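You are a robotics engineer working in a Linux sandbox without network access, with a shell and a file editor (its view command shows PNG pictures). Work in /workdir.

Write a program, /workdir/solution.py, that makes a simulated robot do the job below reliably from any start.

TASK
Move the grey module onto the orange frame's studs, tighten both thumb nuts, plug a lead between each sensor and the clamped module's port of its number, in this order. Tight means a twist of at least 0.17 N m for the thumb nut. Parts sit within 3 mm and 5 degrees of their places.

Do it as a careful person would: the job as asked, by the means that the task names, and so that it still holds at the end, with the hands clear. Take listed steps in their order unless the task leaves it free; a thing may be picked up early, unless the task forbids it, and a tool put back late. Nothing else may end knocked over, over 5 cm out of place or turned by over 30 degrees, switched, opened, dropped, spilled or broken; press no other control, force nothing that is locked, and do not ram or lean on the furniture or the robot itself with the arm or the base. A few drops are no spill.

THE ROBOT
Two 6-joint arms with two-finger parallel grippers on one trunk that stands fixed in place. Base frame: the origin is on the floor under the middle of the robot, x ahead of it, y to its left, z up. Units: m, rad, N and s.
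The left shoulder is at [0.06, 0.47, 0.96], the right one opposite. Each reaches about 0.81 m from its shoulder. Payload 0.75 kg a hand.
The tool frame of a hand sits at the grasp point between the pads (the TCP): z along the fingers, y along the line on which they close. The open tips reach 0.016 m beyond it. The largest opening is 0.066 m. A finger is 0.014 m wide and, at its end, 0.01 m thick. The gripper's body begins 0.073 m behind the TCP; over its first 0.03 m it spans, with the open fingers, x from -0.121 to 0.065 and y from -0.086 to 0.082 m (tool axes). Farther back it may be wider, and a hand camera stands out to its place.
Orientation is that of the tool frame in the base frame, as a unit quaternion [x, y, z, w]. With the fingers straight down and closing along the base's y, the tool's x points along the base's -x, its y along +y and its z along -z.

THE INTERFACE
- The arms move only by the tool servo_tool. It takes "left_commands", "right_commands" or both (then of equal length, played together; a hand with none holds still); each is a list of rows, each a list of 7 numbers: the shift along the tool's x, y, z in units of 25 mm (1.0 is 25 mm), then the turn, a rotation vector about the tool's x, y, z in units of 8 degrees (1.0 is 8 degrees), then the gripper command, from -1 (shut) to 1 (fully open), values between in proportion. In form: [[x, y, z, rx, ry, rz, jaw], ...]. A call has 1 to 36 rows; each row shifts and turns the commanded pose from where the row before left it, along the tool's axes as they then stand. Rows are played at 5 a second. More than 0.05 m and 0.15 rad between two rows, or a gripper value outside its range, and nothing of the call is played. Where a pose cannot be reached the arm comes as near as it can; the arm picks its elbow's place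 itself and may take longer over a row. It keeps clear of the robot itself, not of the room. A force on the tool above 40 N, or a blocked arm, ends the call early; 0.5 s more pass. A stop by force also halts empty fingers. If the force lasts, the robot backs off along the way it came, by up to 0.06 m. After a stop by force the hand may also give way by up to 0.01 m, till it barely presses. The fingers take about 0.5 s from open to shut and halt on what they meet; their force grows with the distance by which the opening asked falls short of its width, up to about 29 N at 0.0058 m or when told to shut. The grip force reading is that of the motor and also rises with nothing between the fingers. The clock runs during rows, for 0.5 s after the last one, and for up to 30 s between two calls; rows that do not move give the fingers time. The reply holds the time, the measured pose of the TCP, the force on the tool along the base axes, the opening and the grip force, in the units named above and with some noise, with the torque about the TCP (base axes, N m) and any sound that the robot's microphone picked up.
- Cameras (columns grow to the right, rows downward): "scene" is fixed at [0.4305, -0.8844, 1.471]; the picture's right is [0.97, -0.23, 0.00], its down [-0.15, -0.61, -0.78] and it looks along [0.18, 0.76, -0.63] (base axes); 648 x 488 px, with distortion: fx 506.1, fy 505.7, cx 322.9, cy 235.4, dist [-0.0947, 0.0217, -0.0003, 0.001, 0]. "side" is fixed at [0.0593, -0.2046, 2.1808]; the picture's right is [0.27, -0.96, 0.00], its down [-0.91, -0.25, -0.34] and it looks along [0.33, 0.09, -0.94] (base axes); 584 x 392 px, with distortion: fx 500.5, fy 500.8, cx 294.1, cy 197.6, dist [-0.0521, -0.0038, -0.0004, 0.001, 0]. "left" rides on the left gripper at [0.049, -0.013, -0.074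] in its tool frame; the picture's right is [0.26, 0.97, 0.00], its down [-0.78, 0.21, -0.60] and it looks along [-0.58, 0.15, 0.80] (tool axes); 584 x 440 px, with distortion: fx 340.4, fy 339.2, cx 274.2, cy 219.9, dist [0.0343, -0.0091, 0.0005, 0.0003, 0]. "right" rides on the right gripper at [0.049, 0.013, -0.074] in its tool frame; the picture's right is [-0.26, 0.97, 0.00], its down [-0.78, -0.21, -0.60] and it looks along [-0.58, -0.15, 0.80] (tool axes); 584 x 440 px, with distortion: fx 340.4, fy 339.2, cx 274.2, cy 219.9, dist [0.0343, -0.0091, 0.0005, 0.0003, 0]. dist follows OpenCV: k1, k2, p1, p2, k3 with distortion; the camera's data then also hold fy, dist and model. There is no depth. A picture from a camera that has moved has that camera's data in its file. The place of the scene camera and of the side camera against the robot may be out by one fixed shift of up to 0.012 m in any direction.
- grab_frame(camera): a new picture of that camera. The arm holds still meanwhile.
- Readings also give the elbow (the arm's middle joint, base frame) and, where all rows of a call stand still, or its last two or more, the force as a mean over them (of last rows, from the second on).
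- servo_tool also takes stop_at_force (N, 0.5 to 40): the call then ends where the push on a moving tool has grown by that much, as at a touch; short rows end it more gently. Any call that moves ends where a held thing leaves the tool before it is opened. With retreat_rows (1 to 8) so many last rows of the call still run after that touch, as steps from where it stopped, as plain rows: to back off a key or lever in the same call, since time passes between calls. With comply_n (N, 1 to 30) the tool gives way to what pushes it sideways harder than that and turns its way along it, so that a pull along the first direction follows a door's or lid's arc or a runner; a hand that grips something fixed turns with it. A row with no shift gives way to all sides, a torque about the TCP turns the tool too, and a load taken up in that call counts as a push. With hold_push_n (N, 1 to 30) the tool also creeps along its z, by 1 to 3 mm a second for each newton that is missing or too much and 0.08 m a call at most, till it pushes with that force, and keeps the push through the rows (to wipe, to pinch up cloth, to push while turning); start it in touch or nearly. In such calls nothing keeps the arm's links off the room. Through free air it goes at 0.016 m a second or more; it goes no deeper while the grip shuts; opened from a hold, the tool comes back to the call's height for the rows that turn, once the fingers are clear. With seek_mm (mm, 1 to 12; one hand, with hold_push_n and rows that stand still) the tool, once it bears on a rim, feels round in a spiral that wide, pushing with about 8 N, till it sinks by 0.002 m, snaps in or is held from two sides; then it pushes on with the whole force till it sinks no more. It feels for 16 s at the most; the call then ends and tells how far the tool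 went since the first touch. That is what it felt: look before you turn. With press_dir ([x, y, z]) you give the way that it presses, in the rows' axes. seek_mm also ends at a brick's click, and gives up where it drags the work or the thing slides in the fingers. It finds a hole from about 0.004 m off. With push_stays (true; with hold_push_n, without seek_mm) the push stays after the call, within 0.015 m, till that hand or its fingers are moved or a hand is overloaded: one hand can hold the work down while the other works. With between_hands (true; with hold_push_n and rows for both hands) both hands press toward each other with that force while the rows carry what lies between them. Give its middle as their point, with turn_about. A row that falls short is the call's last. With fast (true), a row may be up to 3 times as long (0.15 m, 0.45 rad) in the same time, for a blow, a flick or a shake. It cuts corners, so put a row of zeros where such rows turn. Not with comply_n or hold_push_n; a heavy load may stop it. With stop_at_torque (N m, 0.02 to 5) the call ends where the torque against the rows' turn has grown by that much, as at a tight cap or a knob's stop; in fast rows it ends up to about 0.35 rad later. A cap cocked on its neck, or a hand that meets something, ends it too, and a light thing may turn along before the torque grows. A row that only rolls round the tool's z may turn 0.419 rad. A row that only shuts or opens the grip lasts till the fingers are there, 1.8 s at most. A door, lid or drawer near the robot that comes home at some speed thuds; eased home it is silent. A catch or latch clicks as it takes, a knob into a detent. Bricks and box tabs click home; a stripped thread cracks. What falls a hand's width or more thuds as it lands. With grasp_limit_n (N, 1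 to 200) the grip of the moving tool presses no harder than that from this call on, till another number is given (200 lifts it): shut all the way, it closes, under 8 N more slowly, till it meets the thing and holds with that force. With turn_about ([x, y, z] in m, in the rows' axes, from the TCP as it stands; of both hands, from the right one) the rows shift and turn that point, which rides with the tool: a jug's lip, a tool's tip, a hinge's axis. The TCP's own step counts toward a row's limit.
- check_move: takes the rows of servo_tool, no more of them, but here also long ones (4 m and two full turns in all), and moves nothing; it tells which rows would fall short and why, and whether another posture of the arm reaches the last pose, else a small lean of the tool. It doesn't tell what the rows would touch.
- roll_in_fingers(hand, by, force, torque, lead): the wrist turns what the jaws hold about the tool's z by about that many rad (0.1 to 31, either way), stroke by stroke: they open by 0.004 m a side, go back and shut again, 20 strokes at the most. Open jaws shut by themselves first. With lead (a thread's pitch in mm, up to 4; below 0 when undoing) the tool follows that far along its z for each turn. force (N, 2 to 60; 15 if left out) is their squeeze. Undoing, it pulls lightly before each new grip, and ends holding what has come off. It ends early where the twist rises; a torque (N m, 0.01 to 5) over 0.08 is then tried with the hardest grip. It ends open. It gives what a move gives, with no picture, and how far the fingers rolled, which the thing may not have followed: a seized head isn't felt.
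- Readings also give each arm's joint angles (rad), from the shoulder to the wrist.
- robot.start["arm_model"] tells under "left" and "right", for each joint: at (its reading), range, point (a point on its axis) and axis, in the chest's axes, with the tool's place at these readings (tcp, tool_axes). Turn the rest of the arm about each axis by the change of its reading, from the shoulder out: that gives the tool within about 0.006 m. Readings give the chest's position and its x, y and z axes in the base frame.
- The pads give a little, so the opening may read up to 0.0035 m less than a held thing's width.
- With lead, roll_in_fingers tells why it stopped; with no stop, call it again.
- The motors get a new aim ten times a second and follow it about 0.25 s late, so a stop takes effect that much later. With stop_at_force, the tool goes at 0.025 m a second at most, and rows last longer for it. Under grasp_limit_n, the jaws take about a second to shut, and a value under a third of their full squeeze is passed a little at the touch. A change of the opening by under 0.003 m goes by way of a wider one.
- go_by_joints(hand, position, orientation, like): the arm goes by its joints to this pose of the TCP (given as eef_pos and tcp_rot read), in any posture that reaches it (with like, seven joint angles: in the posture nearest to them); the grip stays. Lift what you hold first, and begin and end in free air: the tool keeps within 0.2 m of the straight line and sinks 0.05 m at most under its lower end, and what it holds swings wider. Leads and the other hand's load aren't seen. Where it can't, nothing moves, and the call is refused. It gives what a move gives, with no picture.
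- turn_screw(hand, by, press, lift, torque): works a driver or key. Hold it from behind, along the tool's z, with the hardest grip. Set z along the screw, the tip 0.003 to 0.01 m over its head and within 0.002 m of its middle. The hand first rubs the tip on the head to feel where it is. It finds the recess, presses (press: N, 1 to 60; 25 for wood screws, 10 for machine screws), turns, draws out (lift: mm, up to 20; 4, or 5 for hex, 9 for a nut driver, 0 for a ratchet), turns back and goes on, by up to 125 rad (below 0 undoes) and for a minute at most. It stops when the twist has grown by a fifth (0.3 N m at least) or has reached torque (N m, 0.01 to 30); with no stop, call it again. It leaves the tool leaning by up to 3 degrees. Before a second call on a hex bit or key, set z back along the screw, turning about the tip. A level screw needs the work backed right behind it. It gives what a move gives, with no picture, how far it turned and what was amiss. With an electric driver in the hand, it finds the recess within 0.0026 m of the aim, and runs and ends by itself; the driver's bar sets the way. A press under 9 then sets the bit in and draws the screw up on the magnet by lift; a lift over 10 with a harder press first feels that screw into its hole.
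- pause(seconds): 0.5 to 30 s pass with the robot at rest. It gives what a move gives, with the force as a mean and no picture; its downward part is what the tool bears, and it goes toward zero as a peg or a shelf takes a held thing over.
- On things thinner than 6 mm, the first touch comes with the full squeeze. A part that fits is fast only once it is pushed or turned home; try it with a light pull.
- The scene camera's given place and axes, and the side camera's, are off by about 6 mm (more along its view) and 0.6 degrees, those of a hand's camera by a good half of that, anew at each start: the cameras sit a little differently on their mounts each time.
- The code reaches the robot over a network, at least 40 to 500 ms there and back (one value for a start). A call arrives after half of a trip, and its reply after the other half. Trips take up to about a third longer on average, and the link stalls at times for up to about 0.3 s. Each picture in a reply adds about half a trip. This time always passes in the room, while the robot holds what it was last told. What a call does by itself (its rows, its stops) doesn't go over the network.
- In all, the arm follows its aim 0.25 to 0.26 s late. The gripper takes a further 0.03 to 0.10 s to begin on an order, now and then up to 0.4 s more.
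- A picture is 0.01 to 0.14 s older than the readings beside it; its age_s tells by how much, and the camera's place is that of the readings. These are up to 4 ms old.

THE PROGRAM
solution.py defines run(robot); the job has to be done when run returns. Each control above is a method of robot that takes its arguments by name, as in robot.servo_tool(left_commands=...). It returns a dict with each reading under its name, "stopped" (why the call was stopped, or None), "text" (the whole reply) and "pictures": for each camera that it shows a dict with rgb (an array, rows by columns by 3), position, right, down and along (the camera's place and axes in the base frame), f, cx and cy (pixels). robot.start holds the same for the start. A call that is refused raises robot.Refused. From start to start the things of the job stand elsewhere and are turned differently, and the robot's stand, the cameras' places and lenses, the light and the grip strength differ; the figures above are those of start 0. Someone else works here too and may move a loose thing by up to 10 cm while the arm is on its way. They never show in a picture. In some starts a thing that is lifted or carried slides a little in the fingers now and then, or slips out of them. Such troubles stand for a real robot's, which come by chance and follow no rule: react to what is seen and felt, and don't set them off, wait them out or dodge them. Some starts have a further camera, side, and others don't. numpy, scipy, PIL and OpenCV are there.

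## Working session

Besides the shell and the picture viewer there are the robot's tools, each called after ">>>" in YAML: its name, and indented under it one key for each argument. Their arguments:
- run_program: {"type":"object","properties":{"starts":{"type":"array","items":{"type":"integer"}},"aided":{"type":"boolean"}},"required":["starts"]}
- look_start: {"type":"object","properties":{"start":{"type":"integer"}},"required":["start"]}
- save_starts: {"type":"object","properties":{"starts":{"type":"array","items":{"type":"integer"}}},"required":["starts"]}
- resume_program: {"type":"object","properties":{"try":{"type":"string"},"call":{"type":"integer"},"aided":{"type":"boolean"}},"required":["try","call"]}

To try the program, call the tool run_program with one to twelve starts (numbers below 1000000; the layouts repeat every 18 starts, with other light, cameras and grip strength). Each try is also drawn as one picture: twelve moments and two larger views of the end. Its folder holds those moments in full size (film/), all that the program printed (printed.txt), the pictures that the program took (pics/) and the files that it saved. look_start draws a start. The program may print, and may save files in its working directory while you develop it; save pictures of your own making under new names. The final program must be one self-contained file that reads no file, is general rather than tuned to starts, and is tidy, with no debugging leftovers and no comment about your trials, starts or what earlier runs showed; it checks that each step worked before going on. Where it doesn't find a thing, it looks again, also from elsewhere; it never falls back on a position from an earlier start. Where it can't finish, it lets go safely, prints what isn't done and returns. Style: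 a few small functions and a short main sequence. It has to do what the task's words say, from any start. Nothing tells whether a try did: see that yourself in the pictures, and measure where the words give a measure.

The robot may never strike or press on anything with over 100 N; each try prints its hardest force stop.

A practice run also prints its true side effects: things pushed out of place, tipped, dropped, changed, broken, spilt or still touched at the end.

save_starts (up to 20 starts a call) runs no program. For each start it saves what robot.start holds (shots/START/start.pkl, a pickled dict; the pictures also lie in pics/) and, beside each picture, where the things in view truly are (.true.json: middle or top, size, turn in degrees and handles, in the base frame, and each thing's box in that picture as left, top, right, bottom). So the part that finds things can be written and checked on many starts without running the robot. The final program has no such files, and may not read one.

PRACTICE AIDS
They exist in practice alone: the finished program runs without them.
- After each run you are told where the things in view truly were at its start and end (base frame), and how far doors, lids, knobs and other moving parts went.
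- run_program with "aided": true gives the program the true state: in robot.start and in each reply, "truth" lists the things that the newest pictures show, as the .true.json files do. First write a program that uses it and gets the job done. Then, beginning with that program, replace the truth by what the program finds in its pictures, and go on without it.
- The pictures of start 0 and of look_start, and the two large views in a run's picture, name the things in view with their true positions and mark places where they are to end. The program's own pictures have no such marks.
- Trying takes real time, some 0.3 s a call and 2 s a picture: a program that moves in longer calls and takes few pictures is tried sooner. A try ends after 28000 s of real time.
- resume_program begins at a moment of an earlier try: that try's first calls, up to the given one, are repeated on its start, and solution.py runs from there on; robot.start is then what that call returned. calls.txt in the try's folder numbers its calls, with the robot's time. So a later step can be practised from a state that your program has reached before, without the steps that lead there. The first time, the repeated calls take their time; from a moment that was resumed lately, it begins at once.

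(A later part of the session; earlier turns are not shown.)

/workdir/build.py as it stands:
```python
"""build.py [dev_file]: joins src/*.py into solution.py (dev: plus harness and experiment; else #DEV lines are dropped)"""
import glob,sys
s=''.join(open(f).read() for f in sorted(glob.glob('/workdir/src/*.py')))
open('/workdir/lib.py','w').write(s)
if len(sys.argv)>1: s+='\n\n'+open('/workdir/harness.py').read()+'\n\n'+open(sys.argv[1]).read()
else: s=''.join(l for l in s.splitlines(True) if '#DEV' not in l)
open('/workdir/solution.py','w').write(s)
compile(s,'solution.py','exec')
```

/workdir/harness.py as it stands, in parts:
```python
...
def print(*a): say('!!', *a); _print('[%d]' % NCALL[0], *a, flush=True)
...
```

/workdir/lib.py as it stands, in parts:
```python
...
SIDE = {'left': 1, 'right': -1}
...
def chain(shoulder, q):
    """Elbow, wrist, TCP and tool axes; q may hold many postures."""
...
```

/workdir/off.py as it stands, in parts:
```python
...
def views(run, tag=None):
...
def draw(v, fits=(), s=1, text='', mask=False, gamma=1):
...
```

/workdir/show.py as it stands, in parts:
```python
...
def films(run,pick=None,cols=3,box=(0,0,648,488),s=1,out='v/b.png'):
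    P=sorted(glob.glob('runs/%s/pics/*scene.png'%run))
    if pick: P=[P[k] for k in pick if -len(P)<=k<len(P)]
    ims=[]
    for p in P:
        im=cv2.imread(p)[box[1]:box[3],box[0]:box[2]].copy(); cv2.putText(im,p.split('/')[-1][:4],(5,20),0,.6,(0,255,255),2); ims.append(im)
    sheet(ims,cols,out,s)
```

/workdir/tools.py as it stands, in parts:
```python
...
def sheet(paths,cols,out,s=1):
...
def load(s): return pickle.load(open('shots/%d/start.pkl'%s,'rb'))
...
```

```bash
cd /workdir && cat src/64_nuts.py src/66_leads.py
```

```text
# ---------------------------------------------------------------- the thumb nuts

NUT_BALLS, NUT_OPENING, THREAD, PITCH, TWIST = np.array([[0, 0, .013, .012]]), .04, .006, .001, .17
NUT_BOX, NUT_TILTS = ((-.011, -.011, 0), (.011, .011, NUT_HEIGHT)), np.array([0, 10, 20, 25, 30, 35, 40, 45]) * DEG


def nut_grip(azimuth, tilt):
    """Pose of a tool that holds a nut, from the nut's foot."""
    R = leaning(azimuth, tilt)
    return pose(R, .015 * Z - R @ [.0027, 0, .009])


def azimuth_of(T):
    return heading(np.cross(T[:3, 1], Z))


def facing(grip, azimuth):
    """A grip on a round part, turned about the part's axis to this azimuth."""
    return flat(0, 0, 0, azimuth - azimuth_of(grip)) @ grip


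def place_nuts(job, places):
    """Notes where loose nuts stand."""
    job.nuts = places
    job.room.clear('nut')
    for k, p in enumerate(places):
        job.room.put(('nut', k), pose(p=p), *NUT_BOX)
        job.room.open_up(p)


def arcs(arm, foot, tilt, lifts, opening=NUT_OPENING, margin=2 * MM):
    """Runs of azimuths, clockwise, at which the open hand can stand round a nut."""
    azimuths = heading(foot - arm.shoulder) + np.arange(170, -171, -5) * DEG
    qs = np.array([[arm.joints_for(shifted(nut_grip(a, tilt), foot + lift * Z)) for a in azimuths] for lift in lifts])
    good = (arm.slack(qs).min(0) > .04) & (qs[..., 2].min(0) > .7)
    good &= np.min([arm.clearance(q, opening, True) for q in qs], 0) > margin
    good[1:] &= np.abs(np.diff(qs, axis=1)).max((0, 2)) < .3
    return [np.array([a for a, _ in run]) for ok, run in itertools.groupby(zip(azimuths, good), lambda x: x[1]) if ok]


def stroke(arm, foot, tilt):
    """Azimuths of the longest stroke that turns a nut with this tilt."""
    return max(arcs(arm, foot, tilt, (0, .012)), key=len, default=[])


def middle_spot(job):
    """A place on the table that both arms reach."""
    return np.array([job.room.frame[0, 3] - PLATE[0] - .04, 0, job.room.table])


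def locate_nut(job, taker):
    """Place of a loose nut on the table."""
    points = [*job.nuts, *search_places(job, job.left), middle_spot(job), *search_places(job, job.right)]
    for attempt, point in enumerate(points):
        found = find_nuts(overview(job, taker, point, .3, attempt), job.room.table, point, .25)
        found = [p for p in found if job.room.distance(p + .02 * Z) > -.012]
        for p in sorted(found, key=lambda p: norm(p - taker.shoulder)):
            close = find_nuts(overview(job, taker, p, .17, attempt), job.room.table, p, .12)
            if any(norm(p - q) < .015 for q in close):
                close.sort(key=lambda q: norm(p - q))
                place_nuts(job, close + [q for q in found if all(norm(q - c) > .02 for c in close)])
                return close[0]
    raise Trouble('no loose nut is to be seen')


def nut_in(view, guess, covariance):
    """Fit of a nut near a guessed pose."""
    steps = [0 * Z] + [.005 * s * axis for axis in np.eye(3) for s in (1, -1)]
    fits = [Fit([view], nut_edges, guess, covariance, (12, 8, 6, 4), shifted(guess, step)) for step in steps]
    return max(fits, key=lambda fit: fit.support)


def held_nut(arm, grip):
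    """The grip on a nut as the hand's own camera shows it."""
    guess = arm.pose @ inv(grip)
    fit = nut_in(look(arm), guess, carried(spread([.003, .0015, .003], [.01, .06, .01]), arm.pose, guess[:3, 3]))
    say('held nut', mmdeg(gap(inv(arm.pose) @ fit.T, inv(grip))), int(fit.support), round(fit.share, 2), arm.width)  #DEV
    return inv(fit.T) @ arm.pose if fit.share > .4 else grip


def nut_approach(job, arm, tilts):
    """A grip on the first of the loose nuts with one of these tilts, the first being the best; or None."""
    foot, others = job.nuts[0], job.nuts[1:]
    place_nuts(job, others)
    choices = [(min(len(run), 6) - k, nut_grip(run[len(run) // 2], tilt))
               for k, tilt in enumerate(tilts) for run in arcs(arm, foot, tilt, (0, .02, .045), NUT_OPENING + .008, 3.5 * MM)]
    place_nuts(job, [foot] + others)
    return max(choices, key=lambda choice: choice[0])[1] if choices else None


def pick_nut(job, arm, grip):
    """Takes up the first of the loose nuts; gives the grip as it came out."""
    if grip is None:
        raise Trouble('the %s hand cannot get at the nut' % arm.hand)
    foot = job.nuts[0]
    park(arm.other)
    arm.grip(NUT_OPENING + .008)
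    arm.move(shifted(grip, foot + .045 * Z))
    arm.settle(shifted(grip, foot + .03 * Z), within=2 * MM, tries=3)
    fit = nut_in(look(arm), pose(p=foot), spread([.003, .003, .002], .01))
    say('nut seen', (fit.T[:3, 3] - foot) * 1000, int(fit.support), round(fit.share, 2), 'tilt', round(between(grip[:3, 2], -Z) / DEG))  #DEV
    if fit.share < .45:
        raise Trouble('the nut is no longer where it was')
    arm.slide(shifted(grip, fit.T[:3, 3]))
    if arm.settle(shifted(grip, fit.T[:3, 3]), within=1.5 * MM, tries=5) < 4 * MM:
        arm.grip(0., grasp_limit_n=200)
    if abs(arm.width - 2 * NUT_RADIUS) > .004:
        raise Trouble('the %s hand missed the nut' % arm.hand)
    grip = shifted(arm.pose, -fit.T[:3, 3])
    arm.carry(NUT_BALLS, grip)
    arm.slide(shifted(arm.pose, .03 * Z))
    place_nuts(job, job.nuts[1:])
    return held_nut(arm, grip)


def pass_nut(job, arm):
    """Carries a nut to where the other arm can take it."""
    spot = middle_spot(job)
    grip = pick_nut(job, arm, nut_approach(job, arm, [tilt for tilt in NUT_TILTS if len(stroke(arm, spot, tilt)) > 3]))
    run = stroke(arm, spot, between(grip[:3, 2], -Z))
    if not len(run):
        raise Trouble('the %s hand cannot pass the nut on' % arm.hand)
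    nearest = run[np.abs(wrap(run - azimuth_of(arm.pose))).argmin()]
    put_down(arm, shifted(facing(grip, nearest), spot), NUT_OPENING)
    place_nuts(job, [spot] + job.nuts)


def swing(arm, grip, foot, to, push=None, **options):
    """Turns the hand round a nut to an azimuth; gives the angle turned clockwise, and why it was stopped."""
    ahead = heading(foot - arm.shoulder)
    start, to = ahead + wrap(np.array([azimuth_of(arm.pose), to]) - ahead)
    stops = [arm.joints_for(shifted(facing(grip, a), foot)) for a in np.linspace(start, to, 2 + int(abs(to - start) / .13))]
    reply = arm.follow(stops[1:], 1.6, None if push is None else (inv(grip)[:3, 3], -push * Z, 0 * Z), **options)
    if push is not None: say('   swing', round((start - ahead - wrap(azimuth_of(arm.pose) - ahead)) / DEG), (apply(arm.pose, inv(grip)[:3, 3]) - foot) * 1000, reply[arm.hand + '_wrist_torque'][2], arm.width, nut_truth(foot))  #DEV
    return start - ahead - wrap(azimuth_of(arm.pose) - ahead), reply['stopped']


def stud_foot(job, arm):
    """Where a tight nut stands on the stud of this arm's side."""
    return apply(job.room.frame, STUDS[job.arms.index(arm)] * [1, 1, 0] + (SEAT[2, 3] + FLANGE[2]) * Z)


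def nut_height(view, foot):
    """How high a nut stands on its stud, or None if there is none."""
    fit = nut_in(view, pose(p=foot + THREAD / 2 * Z), spread([.0015, .0015, .003], .01))
    off = fit.T[:3, 3] - foot
    say('   on stud', off * 1000, int(fit.support), round(fit.share, 2), nut_truth(foot))  #DEV
    return off[2] if fit.share > .55 and fit.support > 20 and norm(off[:2]) < .004 else None


def start_nut(job, arm, tilts):
    """Sets a loose nut on this arm's stud and gives it its first turn."""
    foot = stud_foot(job, arm)
    locate_nut(job, arm)
    if nut_approach(job, arm, tilts) is None:
        pass_nut(job, arm.other)
        locate_nut(job, arm)
    grips = [pick_nut(job, arm, nut_approach(job, arm, tilts))]
    run = stroke(arm, foot, between(grips[0][:3, 2], -Z))
    if len(run) < 4:
        raise Trouble('the nut sits askew in the %s hand' % arm.hand)

    def measure():
        swing(arm, grips[-1], foot + .02 * Z, run[0])
        grips.append(facing(held_nut(arm, grips[-1]), run[0]))
        return shifted(grips[-1], foot + THREAD / 2 * Z), inv(grips[-1])[:3, 3]

    def attempt(goal, point):
        if bear_down(arm, goal, point, (0, 2, 4)) > .006:
            return False
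        job.turned[arm.hand] = swing(arm, grips[-1], apply(arm.pose, point), run[:19][-1], push=4)[0]
        return is_fast(arm, point)

    arm.move(shifted(facing(grips[0], run[0]), foot + .035 * Z), .6)
    feel_in(arm, measure, .007, attempt)
    let_go(arm, NUT_OPENING, .03)


def regrip_nut(arm, foot, grip, height):
    """Swings the open hand to a grip round the nut on a stud, and shuts it; gives the nut's height."""
    arm.grip(NUT_OPENING)
    swing(arm, grip, foot + height * Z, azimuth_of(grip))
    seen = nut_height(look(arm), foot)
    if seen is None:
        raise Trouble('no nut stands on the %s stud' % arm.hand)
    height = np.clip((height + seen) / 2, 0, THREAD)
    if arm.settle(shifted(grip, foot + height * Z), inv(grip)[:3, 3], 2.5 * MM) > 6 * MM:
        raise Trouble('the %s hand does not get round the nut' % arm.hand)
    arm.grip(0., grasp_limit_n=200)
    return height


def tighten_nut(job, arm, tilt):
    """Turns a nut down stroke by stroke till the twist stops it, then on till the hardest grip slips."""
    foot = stud_foot(job, arm)
    run, height, tight = stroke(arm, foot, tilt), THREAD, False
    grip = nut_grip(run[0], tilt)
    arm.grip(NUT_OPENING)
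    arm.move(shifted(grip, foot + .03 * Z))
    arm.slide(shifted(grip, foot + height * Z))
    while True:
        height = regrip_nut(arm, foot, grip, height)
        if tight:
            swing(arm, grip, foot + height * Z, run[0] - 40 * DEG, push=0)
            arm.grip(NUT_OPENING); nut_height(look(arm), foot)  #DEV
            return let_go(arm, NUT_OPENING)
        to_go = THREAD / PITCH * 2 * np.pi - job.turned[arm.hand]
        if to_go < -6 * np.pi:
            raise Trouble('the %s nut does not get tight' % arm.hand)
        end = max(run[-1], run[0] - max(to_go + .5, 1.))
        turned, stopped = swing(arm, grip, foot + height * Z, end, push=0, stop_at_torque=TWIST)
        job.turned[arm.hand] += max(turned, .2)
        tight = 'torque' in str(stopped) and height < THREAD / 2 + MM


def fit_nut(job, arm):
    foot = stud_foot(job, arm)
    lengths = {tilt: len(stroke(arm, foot, tilt)) for tilt in NUT_TILTS}
    tilts = sorted((tilt for tilt in NUT_TILTS if lengths[tilt] > 6), key=lengths.get, reverse=True)
    if not tilts:
        raise Trouble('the %s stud is out of reach' % arm.hand)
    if arm.hand not in job.turned or nut_height(from_above(arm, foot, .17), foot) is None:
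        start_nut(job, arm, tilts)
    tighten_nut(job, arm, tilts[0])
    job.room.put(('stud', arm.hand), pose(p=foot), *NUT_BOX)


# ---------------------------------------------------------------- taking a lead from the table

PLUG_BALLS = np.array([(0, 0, .004, .004), (0, 0, .016, .0075), (0, 0, .03, .007), (0, 0, .042, .007)])
PLUG_BOX, PLUG_OPENING = ((-.0065, -.0065, 0), (.0065, .0065, .046)), .03
HOLD, STUB, DROOP = .033, .04, .035  # where the pads take a plug; cable left under a pinch; the cable's bending radius
CABLE_BALLS = np.array([[0, 0, PLUG + STUB, CABLE_RADIUS]])


def middle(plug):
    return apply(plug, HOLD * Z)


def level(v):
    return unit(v * [1, 1, 0])


def place_plugs(job, plugs):
    """Notes where loose plugs lie."""
    job.plugs = plugs
    job.room.clear('loose')
    for k, plug in enumerate(plugs):
        job.room.put(('loose', k), plug, *PLUG_BOX)
        job.room.open_up(middle(plug))


def lying_plugs(job, view, point, half):
    """Notes the plugs that a view shows lying on the table or the plate near a point, and gives them."""
    fits, plugs = [], []
    for z in (job.room.table, job.room.frame[2, 3]):
        near_plate = (np.abs(apply(inv(job.room.frame), point)[:2]) < PLATE + half - .1).all()
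        if z == job.room.table or near_plate:
            found = find_plugs(view, flat(*point[:2], z + PLUG_RADIUS), half, np.arange(0, 360, 10) * DEG,
                               spread([.004, .004, .0015], [.05, .05, .15]))
            fits += [fit for fit in found if -.004 < job.room.solid(middle(fit.T), skip='loose') < .016]
    for fit in sorted(fits, key=lambda fit: -fit.support):
        if all(norm(middle(fit.T) - middle(plug)) > .012 for plug in plugs):
            plugs.append(fit.T)
    place_plugs(job, plugs + [old for old in job.plugs if all(norm(middle(old) - middle(new)) > .02 for new in plugs)])
    return plugs


def trace_cable(view, plug):
    """Places along the cable of a lying plug, each given as the pose of a plug that would lie there."""
    cable, trail, sunk = cv2.GaussianBlur(yellow(view), (0, 0), 1.2), [], (PLUG_RADIUS - CABLE_RADIUS) * Z
    point, way = apply(plug, PLUG * Z) - sunk / 2, level(plug[:3, 2])
    for _ in range(24):
        ways = about(2, np.arange(-48, 49, 3) * DEG) @ way
        score = view.sample(cable, point + ways[:, None] * np.linspace(.004, .012, 5)[:, None])[0].mean(1)
        if score.max() < .5:
            break
        way = unit((score ** 6 * (ways @ way) ** 2) @ ways)
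        point = np.r_[(point + .01 * way)[:2], (middle(plug) - sunk)[2]]
        trail.append(pose(axes_along(way, Z), point + sunk - HOLD * way))
    return trail


def doubt(job, view, plug):
    """What speaks against a lying plug: cables across or beside it, and earlier tries at it."""
    around = apply(flat(*middle(plug), heading(plug[:3, 2])), overhead(view, -.003, (0, 0), (.012, .022), .001))
    return 12 * view.sample(yellow(view), around)[0].mean() + sum(norm(middle(plug) - p) < .015 for p in job.tried)


def lying_grip(job, plug):
    """The best (cost, pose) of the right hand to take a lying plug with; the cost is infinite if there is none."""
    arm, plugs, poses, costs = job.right, job.plugs, [], []
    for skew, way, tilt, roll in itertools.product((0, 15, -15, 30, -30, 42, -42), (0, 180), range(0, 56, 9), (0, 180)):
        R = leaning(heading(plug[:3, 2]) + (skew + way) * DEG, tilt * DEG, roll * DEG)
        reach = .0163 - (.0052 - .0049 * np.sin(tilt * DEG)) / np.cos(tilt * DEG)
        poses.append(pose(R, middle(plug) - R @ [.0027, 0, reach - .004 * np.sin(tilt * DEG)]))
        costs.append(1.5 * (skew * DEG) ** 2 + .6 * (tilt * DEG) ** 2)
    place_plugs(job, [other for other in plugs if other is not plug])
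    qs = np.array([[arm.joints_for(shifted(T, lift * Z)) for T in poses] for lift in (.004, .025, .05)])
    free = np.min([arm.clearance(q, PLUG_OPENING, True) for q in qs], 0)
    place_plugs(job, plugs)
    slack = arm.slack(qs).min(0)
    costs = costs + 4 * np.maximum(.25 - slack, 0) + 100 * np.maximum(.005 - free, 0)
    costs[(slack < .04) | (free < .002) | (np.abs(qs[0] - qs[2]).max(1) > .8)] = np.inf
    return costs.min(), poses[costs.argmin()]


def locate_lead(job):
    """A loose plug and the pose to take it with; where none can be taken, None and a pose to pinch a cable with."""
    arm, frame, pinches = job.right, job.room.frame[:3, 3], []
    around = ((-.1, -.24), (.03, -.28), (.15, -.19), (-.02, -.4), (-.16, -.08), (-.03, 0), (.14, -.36), (-.16, .1), (0, .24))
    points = [*map(middle, job.plugs), *(frame + (x, y, -PLATE_HEIGHT) for x, y in around * 2)]
    arm.grip(WIDEST)
    for attempt, point in enumerate(points):
        place_plugs(job, [plug for plug in job.plugs if norm(middle(plug) - point) > .01])
        view = overview(job, arm, point, .22, attempt)
        plugs = lying_plugs(job, view, point, .2)
        choices = [(cost + 5 * middle(plug)[0] + doubt(job, view, plug), plug, T)
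                   for plug in plugs for cost, T in [lying_grip(job, plug)] if cost < np.inf]
        say('plugs', [(middle(p) * 1000).round().tolist() for p in plugs], [round(c[0], 2) for c in choices])  #DEV
        if choices:
            return min(choices, key=lambda choice: choice[0])[1:]
        for plug in plugs:
            for k, spot in enumerate(trace_cable(view, plug)[3::2]):
                job.room.open_up(middle(spot))
                cost, T = lying_grip(job, spot)
                pinches += [(cost + .05 * k + doubt(job, view, spot), T)] * int(cost < np.inf)
        if pinches and len(points) - attempt < 2 * len(around) - 1:
            return None, min(pinches, key=lambda pinch: pinch[0])[1]
    raise Trouble('no loose lead is to be seen')


def lay_down(job, arm):
    """Lays the lead that a hand holds out on a free part of the table, where the right hand gets at it."""
    frame = job.room.frame[:3, 3]
    start, end = (frame + (x, y, -PLATE_HEIGHT) for x, y in (((-.03, -.22), (-.03, -.42)) if arm is job.right else ((-.15, -.12), (-.15, .08))))
    axes = [leaning(heading(end - arm.shoulder) + turn * DEG, tilt * DEG, roll * DEG)
            for turn, tilt, roll in itertools.product((0, 40), (15, 35), (0, 90, -90, 180))]
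    courses = [[pose(R, start + .34 * Z), pose(R, start + .2 * Z), pose(R, end + .035 * Z)] for R in axes]
    travel = [.2 * np.abs(arm.joints_for(course[0]) - arm.joints).sum() for course in courses]
    course = cheapest(courses, course_costs(arm, courses) + travel)
    arm.insist([*lifted(arm, job.room.table + .34), arm.joints_for(course[0])], 'with a lead', pace=.5)
    for T in course[1:]:
        arm.slide(T)
    let_go(arm, PLUG_OPENING)
    place_plugs(job, [])


def toward(arm, shift):
    """Postures that take a hand straight on by a shift, as nearly as its joints allow."""
    q = arm.joints_for(shifted(arm.pose, shift))
    return arm.straight(arm.tool_at(np.clip(q, np.minimum(LOWEST + arm.offsets + .15, arm.joints), HIGHEST + arm.offsets - .02)))


def lifted(arm, height):
    return toward(arm, max(height - arm.pose[2, 3], 0) * Z)


def shift_lead(job, T):
    """Pinches a lying cable at pose T of the right hand and lays its lead out anew."""
    arm = job.right
    arm.slide(shifted(T, .003 * Z))
    bear_down(arm, shifted(T, -.006 * Z), np.zeros(3), (0, 1))
    arm.grip(0., grasp_limit_n=200)
    say('pinched', arm.width, (arm.pose - T)[:3, 3] * 1000)  #DEV
    arm.press(arm.pose, (0, 0, 0), 0 * Z)
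    if not .0012 < arm.width < .007:
        raise Trouble('the right hand missed the cable')
    lay_down(job, arm)


def plug_in_view(view, guess, covariance):
    """Fit of a plug near a guessed pose."""
    starts = [guess @ pose(p=.005 * step) for step in (0 * Z, X, -X, Y, -Y, Z, -Z)]
    return max((Fit([view], plug_edges, guess, covariance, (12, 8, 6, 4, 3), T) for T in starts), key=lambda fit: fit.support)


def pick_lead(job):
    """Takes a lying plug into the right hand; a lead that lies badly for that is first laid out anew."""
    arm = job.right
    for _ in range(4):
        plug, T = locate_lead(job)
        job.tried.append(apply(T, .011 * Z))
        park(job.left)
        arm.grip(PLUG_OPENING)
        arm.move(shifted(T, .045 * Z))
        arm.settle(shifted(T, .03 * Z), within=2 * MM, tries=3)
        if plug is not None:
            return pick_plug(job, plug, T)
        shift_lead(job, T)
    raise Trouble('no plug comes to lie where the right hand can take it')


def pick_plug(job, plug, T):
    """The right hand, which is over pose T, takes up a lying plug."""
    arm = job.right
    fit = plug_in_view(look(arm), plug, spread([.003, .003, .0015], [.03, .03, .08]))
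    say('plug seen', mmdeg(gap(fit.T, plug)), int(fit.support), round(fit.share, 2), 'tilt', round(between(T[:3, 2], -Z) / DEG))  #DEV
    place_plugs(job, [other for other in job.plugs if norm(middle(other) - middle(plug)) > .045])
    if fit.share < .5:
        raise Trouble('the plug is no longer where it was')
    T = shifted(T, (middle(fit.T) - middle(plug)) * [1, 1, .5])
    arm.slide(shifted(T, .003 * Z))
    if arm.settle(T, within=1.5 * MM, tries=5) < 4 * MM:
        arm.grip(0., grasp_limit_n=200)
    if abs(arm.width - 2 * PLUG_RADIUS) > .003:
        raise Trouble('the right hand missed the plug')
    axis = arm.pose[:3, :3].T @ plug[:3, 2] * [1, 0, 1]
    arm.carry(PLUG_BALLS, inv(pose(axes_along(axis, Y), apply(inv(arm.pose), middle(fit.T)) * [1, 0, 1]) @ pose(p=-HOLD * Z)))
    arm.slide(shifted(arm.pose, .05 * Z))
```

```bash
cd /workdir && cat src/67_pass.py src/68_plug.py
```

```text
# ---------------------------------------------------------------- passing a lead from hand to hand

PLUG_TILT, CATCH_OPENING, RISE = 68 * DEG, .05, .13
ORBIT = np.array([[0, -.12, .14], [.085, -.085, .14]])


def plug_grip(azimuth):
    """Pose of the tool that holds an upright plug, from the plug's tip."""
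    R = leaning(azimuth, PLUG_TILT)
    return pose(R, HOLD * Z - R @ [.0027, 0, .006])


def cable_grip(azimuth):
    """Pose of the tool that pinches the cable over an upright plug, from the plug's tip."""
    R = leaning(azimuth, PLUG_TILT, np.pi)
    return pose(R, (PLUG + STUB) * Z - R @ [.0027, 0, .003])


def along(arm, length):
    """The point so far from the tip of the plug that a hand holds, or that hangs under its pinch."""
    return apply(arm.pose @ inv(arm.hold), length * Z)


def path_cost(arm, qs, opening=None, margin=.012, alone=False):
    """What a row of postures costs in room and ease; infinite if it can't be followed."""
    slack, turn = arm.slack(qs).min(), np.abs(np.diff(qs, axis=0)).max(initial=0)
    free = arm.clearance(qs[::-2], opening, alone).min() if slack > 0 and turn < .5 else -1
    return 6 * max(.25 - slack, 0) + turn + 60 * max(margin - free, 0) if free > 0 else np.inf


def course_costs(arm, courses, *options):
    """The costs of courses, each of poses joined by straight lines."""
    return np.array([path_cost(arm, np.vstack([arm.joints_for(course[0]), *map(arm.straight, course[1:], course)]), *options)
                     for course in courses])


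def onward_costs(arm, courses, sequels, costs, most):
    """For each course, the least cost of a sequel that begins near the posture in which it ends."""
    ends, starts = (np.array([arm.joints_for(course[k]) for course in some]) for some, k in ((courses, -1), (sequels, 0)))
    change = (np.abs(ends[:, None] - starts) * [1, 1, 1, 1, 1, .5]).max(2)
    return np.where(change < most, costs + .5 * change, np.inf).min(1)


def cheapest(choices, costs):
    say('course', np.argmin(costs), np.round(costs, 1) if len(costs) < 16 else round(min(costs), 2))  #DEV
    if not np.isfinite(min(costs)):
        raise Trouble('no posture suits the lead')
    return choices[np.argmin(costs)]


def passing_spot(job):
    """A place in front of the sensors where both hands reach the tip of a hanging plug."""
    x, y, z = job.room.frame[:3, 3]
    return np.array([min(x - .1, .42), np.clip(y, -.04, .02), z + .18])


def hanging_end(root, way, length):
    """Where the tip of a plug comes to hang from this length of cable, which leaves a point in the given way."""
    bend = DROOP * (1 + way[2])
    return root + bend * way * [1, 1, 0] / max(norm(way[:2]), .3) - (length - bend + PLUG) * Z


def taut_courses(arm, root):
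    """Courses that draw the cable of a held plug straight down from a point, the plug in line, and their costs.

    Each begins with the cable slack, and the plug farther out to the side."""
    courses, costs = [], []
    for turn, lean in itertools.product(np.arange(-60, 61, 12) * DEG, np.array([14, 26, 38]) * DEG):
        axes = about(2, heading(root - arm.shoulder) + turn) @ about(1, lean)
        R = axes @ axes_along(arm.hold[2, :3], Z).T
        boot = pose(R, root - R @ apply(inv(arm.hold), PLUG * Z))
        courses.append([shifted(boot, -.125 * level(axes[:, 2]) - (RISE - .02) * Z),
                        *(shifted(boot, (STUB - CABLE + slack) * axes[:, 2]) for slack in (.055, -.02))])
        costs.append(2 * lean + .2 * abs(turn))
    return courses, course_costs(arm, courses, None, .02, True) + costs


def high_root(job):
    """Where the left hand pinches a lead that hangs from it to the passing spot."""
    return passing_spot(job) + (PLUG + STUB + RISE) * Z


def hold_up(job):
    """Lifts a lead by the plug in the right hand till the other one hangs at the passing spot."""
    arm, tip, courses, costs = job.right, passing_spot(job), [], []
    for turn, tilt, roll in itertools.product((0, 20, -20, 40, -40), (60, 75), (0, 45, -45, 90, -90, 135, -135, 180)):
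        R = leaning(heading(tip - arm.shoulder) + turn * DEG, tilt * DEG, roll * DEG)
        root, way = R @ apply(inv(arm.hold), PLUG * Z), R @ arm.hold[2, :3]
        high = pose(R, tip - hanging_end(root, way, CABLE))
        courses.append([high, shifted(high, -.06 * Z - .05 * level(R[:, 2]))])
        costs.append(2 * max(way[2], 0) - level(R[:, 2]) @ way + .005 * abs(turn))
    costs += course_costs(arm, courses) + onward_costs(arm, courses, *taut_courses(arm, high_root(job)), 1.5)
    high, up = arm.joints_for(cheapest(courses, costs)[0]), lifted(arm, job.room.table + .32)
    arm.insist([*up, np.r_[up[-1][0], high[1:]], high], 'with a lead', pace=.5)


def turn_down(job):
    """The right hand brings its plug down beside the left one, tip first; then the left one rises."""
    left, right = job.arms
    root = along(left, PLUG + STUB)
    right.slide(shifted(right.pose, -.06 * Z - .05 * level(right.pose[:3, 2])))
    courses, costs = taut_courses(right, high_root(job))
    paths = [np.linspace(right.joints, right.joints_for(course[0]), 16) for course in courses]
    for k, qs in enumerate(paths):
        span = norm(chain(right.shoulder, qs)[2] - root, axis=1)
        costs[k] += path_cost(right, qs, None, .03) + 50 * max(span.max() - max(span[0], .18), 0)
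    right.insist(cheapest(paths, costs)[-1:], 'with a lead', pace=.6)
    left.slide(shifted(left.pose, high_root(job) - root))


def let_hang(job):
    """The right hand draws the kinks out of the cable over its plug, and lets go; gives where the tip comes to hang."""
    left, right = job.arms
    root = along(left, PLUG + STUB)
    courses, costs = taut_courses(right, root)
    courses = [[right.pose, *course[1:]] for course in courses]
    _, slack, taut = cheapest(courses, costs + course_costs(right, courses) + [norm(gap(c[0], c[1])) for c in courses])
    way = unit(slack[:3, 3] - taut[:3, 3])
    right.slide(slack)
    bear_down(right, taut, apply(inv(right.hold), PLUG * Z), (2,), step=.007, up=way)
    length = norm(along(right, PLUG) - root)
    say('taut', round(length * 1000), 'lean', round(between(way, Z) / DEG), 'alpha', round(between(right.hold[2, :3], -Z) / DEG), right.hold[2, 0].round(1)); film(job)  #DEV
    right.press(right.pose, (0, 0, 0), 0 * Z)
    right.grip(CATCH_OPENING)
    right.slide(shifted(right.pose, -.05 * right.pose[:3, 2]))
    return root - .025 * level(way) - (length + PLUG - .012) * Z


def find_hanging(arm, plug, half):
    """Pose of a plug that hangs near a guessed one, once it has stopped swinging; or None."""
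    misses = 0
    for _ in range(8):
        view = look(arm)
        fit, before = find_free_plug(view, apply(plug, PLUG * Z), half), plug
        say('hanging', arm.hand, fit and (int(fit.support), round(fit.share, 2), (middle(fit.T) - middle(plug)) * 1000, fit.T[:3, 2], plug_truth(fit.T)))  #DEV
        plug, misses = (fit.T, misses) if fit else (plug, misses + 1)
        moved, sight = middle(plug) - middle(before), unit(middle(plug) - view.T[:3, 3])
        if fit and norm(moved - .5 * sight * (moved @ sight)) < max(.006, half / 6):
            return plug
        if misses == 2:
            break
        arm.call('pause', seconds=1.3)
    return None


def approach(arm, grip, tip):
    """Two poses from which to look at a hanging plug, and that of the grip on it."""
    return [eyeing(arm, grip[:3, :3], tip + .04 * Z, distance) for distance in (.19, .135)] + [shifted(grip, tip)]


def sight_hanging(arm, course, tip):
    """Comes up to a hanging plug along a course laid out for its likely tip; gives its pose."""
    arm.grip(CATCH_OPENING)
    arm.room.put(('hanging',), pose(p=tip), (-.01, -.01, 0), (.01, .01, .12))
    try:
        arm.move(course[0])
    finally:
        arm.room.clear('hanging')
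    for rise in (0, .07, -.045):
        higher = shifted(course[0], rise * Z)
        if rise and course_costs(arm, [[arm.pose, higher]])[0] < np.inf:
            arm.slide(higher)
        if (plug := find_hanging(arm, pose(p=tip + rise * Z), .06)) is not None:
            arm.slide(shifted(course[1], middle(plug) - tip - HOLD * Z))
            if (plug := find_hanging(arm, plug, .025)) is not None:
                return plug
    raise Trouble('the %s camera does not see the plug hang still' % arm.hand)


def catch(arm, course, tip, length):
    """Shuts a hand on a hanging lead, so far from its plug's tip; gives the grip."""
    plug = sight_hanging(arm, course, tip)
    point = apply(plug, min(length, PLUG) * Z) + max(length - PLUG, 0) * unit(plug[:3, 2] + Z)
    grip, across = shifted(course[2], -tip - length * Z), course[2][:3, 1]
    lean = across * (np.cross(Z, plug[:3, 2]) @ across) * (length < PLUG)
    poses = [pose(rot(share * lean), point) @ grip for share in (1, .7, .4, 0)]
    courses = [[arm.pose, shifted(T, -.04 * level(T[:3, 2])), T] for T in poses]
    _, before, T = cheapest(courses, course_costs(arm, courses, CATCH_OPENING, .004) + 8 * norm(lean) * np.arange(4))
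    arm.slide(before)
    arm.slide(T)
    arm.settle(T, within=2 * MM, tries=3)
    arm.grip(0., grasp_limit_n=200)
    say('caught', arm.hand, arm.width)  #DEV
    return inv(pose(axes_along(Z + np.cross(lean, Z)), point) @ pose(p=-length * Z)) @ arm.pose


def escort_spots(sensor):
    """Where the tip of the second plug dangles while the first goes into a sensor, and where it is then taken."""
    return sensor + (-.06, .1, .085), sensor + (-.11, .03, .085)


def pinch_cable(job, sensor):
    """The left hand takes the cable just over the plug that hangs at the passing spot."""
    arm, tip = job.left, passing_spot(job)
    grips = [cable_grip(heading(tip - arm.shoulder) + turn * DEG) for turn in range(-50, 51, 10)]
    courses = [approach(arm, G, tip) + [shifted(G, spot) for spot in (tip + RISE * Z, *escort_spots(sensor))] for G in grips]
    costs = [2 * between(level(G[:3, 2]), -Y) for G in grips]
    grip = catch(arm, cheapest(courses, course_costs(arm, courses, CATCH_OPENING, .012, True) + costs), tip, PLUG + STUB)
    if not .0012 < arm.width < .007:
        raise Trouble('the left hand missed the cable')
    arm.carry(CABLE_BALLS, grip)


def take_hanging(job, tip, socket):
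    """The right hand takes the plug that hangs from the left one, in a posture that suits the socket."""
    arm = job.right
    courses = [approach(arm, plug_grip(heading(tip - arm.shoulder) + turn * DEG), tip) for turn in range(-60, 61, 10)]
    costs = course_costs(arm, courses, CATCH_OPENING) + onward_costs(arm, courses, *ways_in(job, plug_grip(0), socket), 1)
    costs += [.3 * between(level(course[-1][:3, 2]), -level(job.left.pose[:3, 2])) for course in courses]
    own_plug(arm, catch(arm, cheapest(courses, costs), tip, HOLD))


def own_plug(arm, grip):
    """Checks that a hand has shut on a plug, and notes how it holds it."""
    if abs(arm.width - 2 * PLUG_RADIUS) > .003:
        raise Trouble('the right hand missed the plug')
    arm.carry(PLUG_BALLS, held_plug(arm, grip))


def held_plug(arm, grip):
    """The grip on a plug as the hand's own camera shows it."""
    held = inv(grip)
    axes, centre = axes_along(held[:3, 2] * [1, 0, 1], Y), middle(held) * [1, 0, 1]
    shifts = np.array([pose(p=(0, y, z - HOLD)) for y in np.arange(-6, 7) * 1.5 * MM for z in np.arange(-6, 7) * 1.5 * MM])
    guesses = [arm.pose @ pose(about(1, pitch) @ axes, centre) @ shifts for pitch in np.arange(-40, 41, 5) * DEG]
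    covariance = carried(spread([.004, .0007, .004], [.015, .15, .015]), arm.pose, apply(arm.pose, held[:3, 3]))
    fit = max(fit_plugs(look(arm), guesses, covariance, 8), key=lambda fit: fit.support)
    say('held plug', (middle(inv(arm.pose) @ fit.T) - centre) * 1000, 'alpha', round(between(fit.T[:3, 2], -arm.pose[:3, 2]) / DEG), int(fit.support), round(fit.share, 2), arm.width, plug_truth(fit.T))  #DEV
    if fit.share < .5:
        raise Trouble('the right camera does not make out the plug in its hand')
    return inv(fit.T) @ arm.pose


# ---------------------------------------------------------------- plugging in


def is_plugged(job, socket):
    return ('plug', *socket) in job.room.boxes


def ways_in(job, grip, socket, start=(), via=(), lift=.075):
    """Courses of the right hand that take a plug's tip from the start by some points into a socket, and their costs."""
    arm, home = job.right, socket - TIP * Z
    azimuths = heading(socket - arm.shoulder) + np.arange(-60, 61, 5) * DEG
    courses = [[*start, *(shifted(facing(grip, a), tip) for tip in (*via, home + lift * Z, home))] for a in azimuths]
    return courses, course_costs(arm, courses, PLUG_OPENING, .02, True) + .3 * np.abs(azimuths - azimuths.mean())


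def sweep(arm, goal, point):
    """Wipes round a socket with the held plug's tip, to push aside a cable that lies there."""
    arm.press(arm.pose, point, 0 * Z)
    above = shifted(goal, (TIP + .002) * Z)
    arm.settle(above, point)
    arm.follow([arm.joints_for(shifted(above, .008 * way)) for way in about(2, np.arange(10) * np.pi / 4)[..., 0]], .3)


def withdraw(arm):
    """Opens a hand and takes it back and up, out of the work."""
    arm.press(arm.pose, (0, 0, 0), 0 * Z)
    arm.grip(max(arm.opening, PLUG_OPENING))
    for back, up in ((.04, .005), (.05, .05)):
        arm.follow(toward(arm, up * Z - back * arm.pose[:3, 2]), .5)


def plug_in(job, socket):
    """Pushes the plug in the right hand, which is over a socket, home till it snaps in."""
    arm, azimuth, snaps = job.right, azimuth_of(job.right.pose), job.right.snaps

    def measure():
        arm.hold = facing(held_plug(arm, arm.hold), azimuth)
        return shifted(arm.hold, socket - TIP * Z), inv(arm.hold)[:3, 3]

    def attempt(goal, point):
        look(arm)  #DEV
        if bear_down(arm, goal, point, (0, 2, 5), 6 * MM) < 7.5 * MM:
            for force in (8, 11, 15, 19):
                if arm.snaps == snaps:
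                    arm.press(goal, point, -force * Z)
                    say('push', force, (apply(arm.pose, point) - apply(goal, point)) * 1000, arm.force)  #DEV
            if arm.snaps == snaps:
                sweep(arm, goal, point)
        return arm.snaps > snaps

    try:
        arm.slide(shifted(facing(arm.hold, azimuth), socket + .012 * Z))
        feel_in(arm, measure, TIP, attempt, 8)
    finally:
        if arm.snaps > snaps:
            job.room.put(('plug', *socket), pose(p=socket - TIP * Z), *PLUG_BOX)
            withdraw(arm)


def unplug(job, socket):
    """Draws a plug out of its socket again with the right hand."""
    arm, box = job.right, job.room.boxes.pop(('plug', *socket))
    try:
        T = cheapest(*ways_in(job, plug_grip(0), socket))[-1]
    finally:
        job.room.boxes[('plug', *socket)] = box
    arm.grip(PLUG_OPENING)
    arm.move(shifted(T, .06 * Z - .09 * T[:3, 2]))
    arm.slide(shifted(T, -.04 * T[:3, 2]))
    arm.slide(T)
    arm.settle(T)
    arm.grip(0., grasp_limit_n=200)
    T, grip = arm.pose, shifted(arm.pose, TIP * Z - socket)
    for force in (5, 9, 13, 18, 24):
        arm.press(shifted(T, .005 * Z), inv(grip)[:3, 3], force * Z)
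        say('unplug', force, (arm.pose - T)[:3, 3] * 1000, arm.force, arm.width, plug_truth(arm.pose @ inv(grip)))  #DEV
        if (arm.pose - T)[2, 3] > TIP:
            del job.room.boxes[('plug', *socket)]
            return own_plug(arm, grip)
    raise Trouble('the plug does not come out')


def together(job, goals):
    """Takes both hands, with a lead between them, straight to their goals, by turns."""
    for share in (1 / 3, 1 / 2, 1):
        for arm, T in zip(job.arms, goals):
            arm.slide(nudged(arm.pose, gap(T, arm.pose) * share))


def stand_back(arm):
    """A hand lets go and leaves the work to the other one."""
    if not is_parked(arm):
        withdraw(arm)
        park(arm)


def first_end(job, sensor):
    """Gets a lead to hang from the left hand, and plugs its lower end into a sensor."""
    left, right = job.arms
    if right.held:
        stand_back(left)
        hold_up(job)
        tag('pinch'); film(job)  #DEV
        pinch_cable(job, sensor)
        tag('swap')  #DEV
        turn_down(job)
        tip = let_hang(job)
    else:
        left.slide(shifted(left.pose, high_root(job) - along(left, PLUG + STUB)))
        tip = high_root(job) - (CABLE - .025) * Z
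    tag('first')  #DEV
    take_hanging(job, tip, sensor)
    beside = shifted(left.pose, escort_spots(sensor)[0] - along(left, 0))
    together(job, [beside, cheapest(*ways_in(job, right.hold, sensor, [right.pose]))[1]])
    tag('sensor'); film(job)  #DEV
    plug_in(job, sensor)
    right.slide(shifted(right.pose, -.07 * Y))


def second_end(job, sensor, port):
    """Takes the hanging end of a lead to a port; it goes round the sensor, so that the cable stays clear of the hand."""
    left, right = job.arms
    if not right.held:
        left.slide(shifted(left.pose, escort_spots(sensor)[1] - along(left, 0)))
        tag('second'); film(job)  #DEV
        take_hanging(job, along(left, 0), port)
    stand_back(left)
    tag('round')  #DEV
    high = shifted(right.pose, (sensor[2] + ORBIT[0][2] - along(right, 0)[2]) * Z)
    for T in cheapest(*ways_in(job, right.hold, port, [right.pose, high], sensor + ORBIT, ORBIT[0][2]))[1:-1]:
        right.slide(T)
        film(job)  #DEV
    tag('port')  #DEV
    plug_in(job, port)
    film(job)  #DEV


def fit_lead(job, sensor, port):
    """Plugs a lead in at both ends, going on from wherever it has got to."""
    if not is_plugged(job, port) and not any(arm.held for arm in job.arms):
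        tag('pick')  #DEV
        unplug(job, sensor) if is_plugged(job, sensor) else pick_lead(job)
    if not is_plugged(job, sensor):
        first_end(job, sensor)
    if not is_plugged(job, port):
        second_end(job, sensor, port)


def regroup(job, setbacks):
    """Takes empty hands out of the way; after every third setback the lead is given up too."""
    for arm in job.arms[::-1]:
        if arm.held:
            arm.press(arm.pose, (0, 0, 0), 0 * Z)
            arm.follow(lifted(arm, job.room.frame[2, 3] + .12), .5)
        else:
            stand_back(arm)
    if setbacks % 3 == 0:
        holders = [arm for arm in job.arms if arm.held]
        if holders and sum(name[0] == 'plug' for name in job.room.boxes) % 2 == 0:
            stand_back(holders[-1].other)
            lay_down(job, holders[-1])
        for arm in job.arms:
            stand_back(arm)
```

```bash
cd /workdir && cat off.py show.py lg.sh && ls runs | tail -15 && ls runs/032_start4 && grep -n "pop" -B30 -A25 runs/032_start4/say.txt | cut -c1-260
```

```text
import pickle, os, glob
os.system('python3 /workdir/build.py --lib') if False else None
exec(''.join(open(f).read() for f in sorted(glob.glob('/workdir/src/*.py'))))
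from tools import sheet, lab
np.set_printoptions(precision=2, suppress=True, linewidth=170)
def mmdeg(g): return np.round(g * np.r_[[1000] * 3, [57.3] * 3], 1)
def say(*a): print(*a)
def tag(t): pass
def views(run, tag=None):
    V = []
    for e in pickle.load(open('/workdir/runs/%s/log.pkl' % run, 'rb')):
        if tag and not e['tag'].startswith(tag): continue
        T = e['T']
        v = View(dict(rgb=cv2.imdecode(e['jpg'], 1), f=e['focal'][0], fy=e['focal'][1], cx=e['centre'][0], cy=e['centre'][1], dist=e['dist'], right=T[:3, 0], down=T[:3, 1], along=T[:3, 2], position=T[:3, 3]))
        v.e = e; v.gape = e['gape']
        for hull in finger_hulls(e['gape']): v.cover(apply(inv(e['lens']), hull))
        V.append(v)
    return V
def draw(v, fits=(), s=1, text='', mask=False, gamma=1):
    im = v.rgb[..., ::-1].copy()
    if gamma != 1: im = (255 * (im / 255.) ** gamma).astype(np.uint8)
    if mask: im[v.free == 0] = im[v.free == 0] // 2 + np.uint8([0, 0, 70])
    im = cv2.resize(im, None, fx=s, fy=s, interpolation=cv2.INTER_CUBIC)
    for model, T in fits:
        C = inv(v.T) @ T; P, n, o, w = match_edges(v, C, model(inv(C)[:3, 3]), 2)
        for p, oo, ww in zip(v.pixels(P), o, w):
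            cv2.circle(im, tuple(np.int32(((p + .5) * s - .5) * 8)), 9, (0, 255, 0) if abs(oo) < 1 and ww > .3 else (255, 0, 255), -1, cv2.LINE_AA, 3)
    cv2.putText(im, str(text), (5, 20), 0, .6, (0, 255, 255), 2)
    return im
def crop(v, im, point, half, s=1):
    u = v.project(np.array(point)) * s; return cv2.getRectSubPix(im, (int(2 * half * s),) * 2, (float(u[0]), float(u[1])))
import sys; from off import *
def show(run,tags=None,cols=3,s=1,pick=None,gamma=.8):
    V=[v for v in views(run) if not tags or v.e['tag'] in tags]
    if pick: V=[V[k] for k in pick if -len(V)<=k<len(V)]
    sheet([draw(v,text='%s %s %d'%(v.e['tag'],v.e['hand'],v.e['n']),gamma=gamma) for v in V],cols,'v/a.png',s); return V
def films(run,pick=None,cols=3,box=(0,0,648,488),s=1,out='v/b.png'):
    P=sorted(glob.glob('runs/%s/pics/*scene.png'%run))
    if pick: P=[P[k] for k in pick if -len(P)<=k<len(P)]
    ims=[]
    for p in P:
        im=cv2.imread(p)[box[1]:box[3],box[0]:box[2]].copy(); cv2.putText(im,p.split('/')[-1][:4],(5,20),0,.6,(0,255,255),2); ims.append(im)
    sheet(ims,cols,out,s)
#!/bin/bash
# lg.sh run pattern
sed -n '/shift/,$p' runs/$1/say.txt | grep -E "$2" | sed 's/array//g; s/np.float64//g; s/  */ /g; s/\[ /[/g' | cut -c1-${3:-190}
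030_start9
031_start4
031_start5
032_start0
032_start1
032_start11
032_start12
032_start13
032_start16
032_start3
032_start4
032_start5
032_start7
032_start8
032_start9
calls.txt
ck_survey.pkl
film
film.png
log.pkl
moves.pkl
pics
printed.txt
say.txt
solution.py
210-[493 1186s] draw 79.8 [ 3.   3.2 12.1] [ 1.4 -3.8 -5.4]
211-[494 1186s] draw 76.7 [ 2.6  5.  12.9] [ 0.3 -2.5 -7.1]
212-[495 1187s] draw 74.8 [ 3.5  4.5 14.2] [-0.9 -4.  -8.1]
213-[496 1188s] draw 74.2 [ 2.9  4.5 14. ] [-2.2 -2.  -9.6]
214-[496 1188s] taut 176 lean 14 alpha 64 0.9
215-[497 1188s] film [([0.395, 0.113, 0.835], 3), ([0.499, 0.048, 0.845], 0), ([0.395, -0.038, 0.835], 3), ([0.498, 0.016, 0.845], 0), ([0.395, 0.037, 0.835], 3), ([0.499, -0.016, 0.845], 1), ([0.302, -0.019, 0.99], 13), ([0.353, -0.001, 1.115], 9)]
216-[500 1194s] -- first
217-[500 1194s] course 9 [1.2 1.1 1.  0.9 0.9 1.8 inf 1.8 0.7 0.6 0.7 0.8 0.9]
218-[503 1201s] hanging right (65, np.float64(0.86), array([-11.38,  14.6 ,  12.42]), array([ 0.09, -0.22,  0.97]), [('true', array([-2.6, -2.2,  0.6]), 16, 'est', 14)])
219-[505 1204s] hanging right (68, np.float64(0.9), array([ 1.72, -2.96,  2.  ]), array([ 0.09, -0.23,  0.97]), [('true', array([-3.3, -1.3,  0.5]), 15, 'est', 14)])
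220-[507 1210s] hanging right (65, np.float64(0.86), array([ 0.1 , -0.85,  1.06]), array([ 0.09, -0.23,  0.97]), [('true', array([-3.4, -0.4,  0.5]), 15, 'est', 14)])
221-[507 1210s] course 0 [0.1 2.  3.8 5.6]
222-[511 1221s] caught right 0.0134
223-[512 1221s] held plug [-1.39 -0.14 -1.52] alpha 68 43 0.82 0.0134 [('true', array([-4.3,  1.9, -0.1]), 14, 'est', 13)]
224-[512 1221s] course 19 0.55
225-[518 1239s] -- sensor
226-[519 1239s] film [([0.395, 0.113, 0.835], 3), ([0.499, 0.048, 0.845], 0), ([0.395, -0.038, 0.835], 3), ([0.498, 0.016, 0.845], 0), ([0.395, 0.037, 0.835], 3), ([0.499, -0.016, 0.845], 1), ([0.394, -0.115, 0.907], 1), ([0.337, -0.013, 0.929], 6)]
227-[521 1242s] held plug [ 0.06 -0.1   0.04] alpha 66 43 0.81 0.0134 [('true', array([-3. ,  1.7,  0. ]), 1, 'est', 2)]
228-[529 1249s] servo_tool {} | heard: snap
229-[529 1249s] push 8 [0.21 0.83 0.3 ] [-0.3  0.5 10.8]
230-[529 1249s] peck [0. 0.] at [0.21 0.83 0.3 ] True
231-[535 1263s] -- second
232-[536 1263s] film [([0.395, 0.113, 0.835], 3), ([0.499, 0.048, 0.845], 0), ([0.395, -0.038, 0.835], 3), ([0.498, 0.016, 0.845], 0), ([0.395, 0.037, 0.835], 3), ([0.499, -0.016, 0.845], 1), ([0.394, -0.114, 0.835], 1), ([0.285, -0.08, 0.93], 0)]
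233-[536 1263s] course 12 [inf inf inf inf inf inf inf 2.4 1.3 0.9 0.9 0.9 0.8]
234-[539 1268s] hanging right (64, np.float64(0.85), array([-0.44,  3.79, -0.39]), array([-0.01,  0.01,  1.  ]), [('true', array([-3.3, -0.3,  0.1]), 0, 'est', 1)])
235-[541 1272s] hanging right (55, np.float64(0.72), array([-0.21, -0.97,  0.04]), array([-0.  , -0.01,  1.  ]), [('true', array([-3.1,  0.6,  0. ]), 0, 'est', 0)])
236-[541 1272s] course 0 [0.  0.1 0.1 0.1]
237-[546 1282s] UNSETTLED right [-5.63  2.52  0.92] 0.002 3
238-[547 1284s] caught right 0.0135
239-[548 1284s] held plug [ 6.12 -0.05  1.18] alpha 65 51 0.85 0.0135 [('true', array([-3.4,  1.4,  0.1]), 1, 'est', 2)]
240:[550 1287s] servo_tool {} | heard: pop
241-[553 1300s] -- round
242-[553 1300s] course 20 0.27
243-[555 1303s] film [([0.395, 0.113, 0.835], 3), ([0.499, 0.048, 0.845], 0), ([0.395, -0.038, 0.835], 3), ([0.498, 0.016, 0.845], 0), ([0.395, 0.037, 0.835], 3), ([0.499, -0.016, 0.845], 1), ([0.286, -0.028, 0.86], 17), ([0.234, -0.054, 0.986], 2)]
244-[557 1311s] film [([0.395, 0.113, 0.835], 3), ([0.499, 0.048, 0.845], 0), ([0.395, -0.038, 0.835], 3), ([0.498, 0.016, 0.845], 0), ([0.395, 0.037, 0.835], 3), ([0.499, -0.016, 0.845], 1), ([0.45, -0.256, 0.862], 19), ([0.394, -0.235, 0.987], 2)]
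245-[559 1317s] film [([0.395, 0.113, 0.835], 3), ([0.499, 0.048, 0.845], 0), ([0.395, -0.038, 0.835], 3), ([0.498, 0.016, 0.845], 0), ([0.395, 0.037, 0.835], 3), ([0.499, -0.016, 0.845], 1), ([0.532, -0.216, 0.857], 19), ([0.481, -0.199, 0.983], 2)]
246-[561 1323s] film [([0.395, 0.113, 0.835], 3), ([0.499, 0.048, 0.845], 0), ([0.395, -0.038, 0.835], 3), ([0.498, 0.016, 0.845], 0), ([0.395, 0.037, 0.835], 3), ([0.499, -0.016, 0.845], 1), ([0.549, -0.061, 0.862], 18), ([0.497, -0.048, 0.987], 2)]
247-[561 1323s] -- port
248-[563 1328s] held plug [ 0.08 -0.02 -0.17] alpha 66 52 0.87 0.0134 [('true', array([-4.5,  2.1, -0.4]), 1, 'est', 0)]
249-[569 1334s] servo_tool {} | heard: snap
250-[569 1334s] push 8 [ 0.84 -0.09  0.03] [-4.1 -2.7 10.3]
251-[569 1334s] peck [0. 0.] at [ 0.84 -0.09  0.03] True
252-[574 1341s] film [([0.395, 0.113, 0.835], 3), ([0.498, 0.047, 0.845], 0), ([0.395, -0.038, 0.835], 3), ([0.498, 0.016, 0.845], 0), ([0.395, 0.037, 0.835], 3), ([0.498, -0.017, 0.845], 1), ([0.563, -0.053, 0.794], 71), ([0.498, -0.048, 0.845], 1)]
253-[574 1341s] !! LEAD 4 True
254-[574 1341s] -- final
255-[587 1396s] film [([0.395, 0.113, 0.835], 3), ([0.498, 0.047, 0.845], 0), ([0.395, -0.038, 0.835], 3), ([0.498, 0.016, 0.845], 0), ([0.395, 0.037, 0.835], 3), ([0.498, -0.017, 0.845], 1), ([0.563, -0.053, 0.794], 71), ([0.498, -0.048, 0.845], 1)]
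256-[587 1396s] !! cpu 123
```

```bash
cd /workdir && python3 -c "
from show import *
import glob
P=sorted(glob.glob('runs/032_start4/pics/*scene.png')); print([p[-14:] for p in P][-12:])
films('032_start4',pick=[-9,-8,-7,-6,-2,-1],cols=3,box=(150,80,520,400),s=1.5)
V=[v for v in views('032_start4') if 536<=v.e['n']<=550]
sheet([draw(v,text='%s %s %d'%(v.e['tag'],v.e['hand'],v.e['n']),gamma=.8) for v in V],3,'v/a.png',1)
import pickle
M=pickle.load(open('runs/032_start4/moves.pkl','rb'))
for m in M:
    if 547<=m['n']<=553:
        sh=np.array([.06,.47*SIDE[m['hand']],.96])
        print(m['n'],m['hand'],chain(sh,m['before']+m['offsets'])[2],chain(sh,m['after']+m['offsets'])[2],m['force'],m['width'],len(m['aims']))
"; grep -n -E '^(547|548|549|550|551)' runs/032_start4/calls.txt | cut -c1-300
```

```text
['/474_scene.png', '/494_scene.png', '/519_scene.png', '/538_scene.png', '/560_scene.png', '/577_scene.png', '/596_scene.png', '/598_scene.png', '/600_scene.png', '/602_scene.png', '/615_scene.png', '/628_scene.png']
547 right [ 0.3  -0.09  0.94] [ 0.3  -0.09  0.94] [12.6 -3.7 -0.8] 0.0135 1
549 left [ 0.29 -0.08  0.99] [ 0.29 -0.08  0.99] [ 4.9 -8.6 -4.2] 0.0028 1
550 left [ 0.29 -0.08  0.99] [ 0.28 -0.08  0.99] [-1.7 -0.2 -4.2] 0.0298 1
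551 left [ 0.28 -0.08  0.99] [ 0.28 -0.05  1.01] [ 3.6 -7.9 -3.8] 0.0299 9
552 left [ 0.28 -0.05  1.01] [0.28 0.   1.08] [ 2.8 -7.3 -1.7] 0.03 17
553 left [0.28 0.   1.08] [0.3  0.41 1.04] [ 5.1 -2.9  1.4] 0.03 30
547:547 1283.7 s servo_tool
548:548 1283.9 s grab_frame
549:549 1285.4 s servo_tool
550:550 1286.9 s servo_tool
551:551 1289.5 s servo_tool
```

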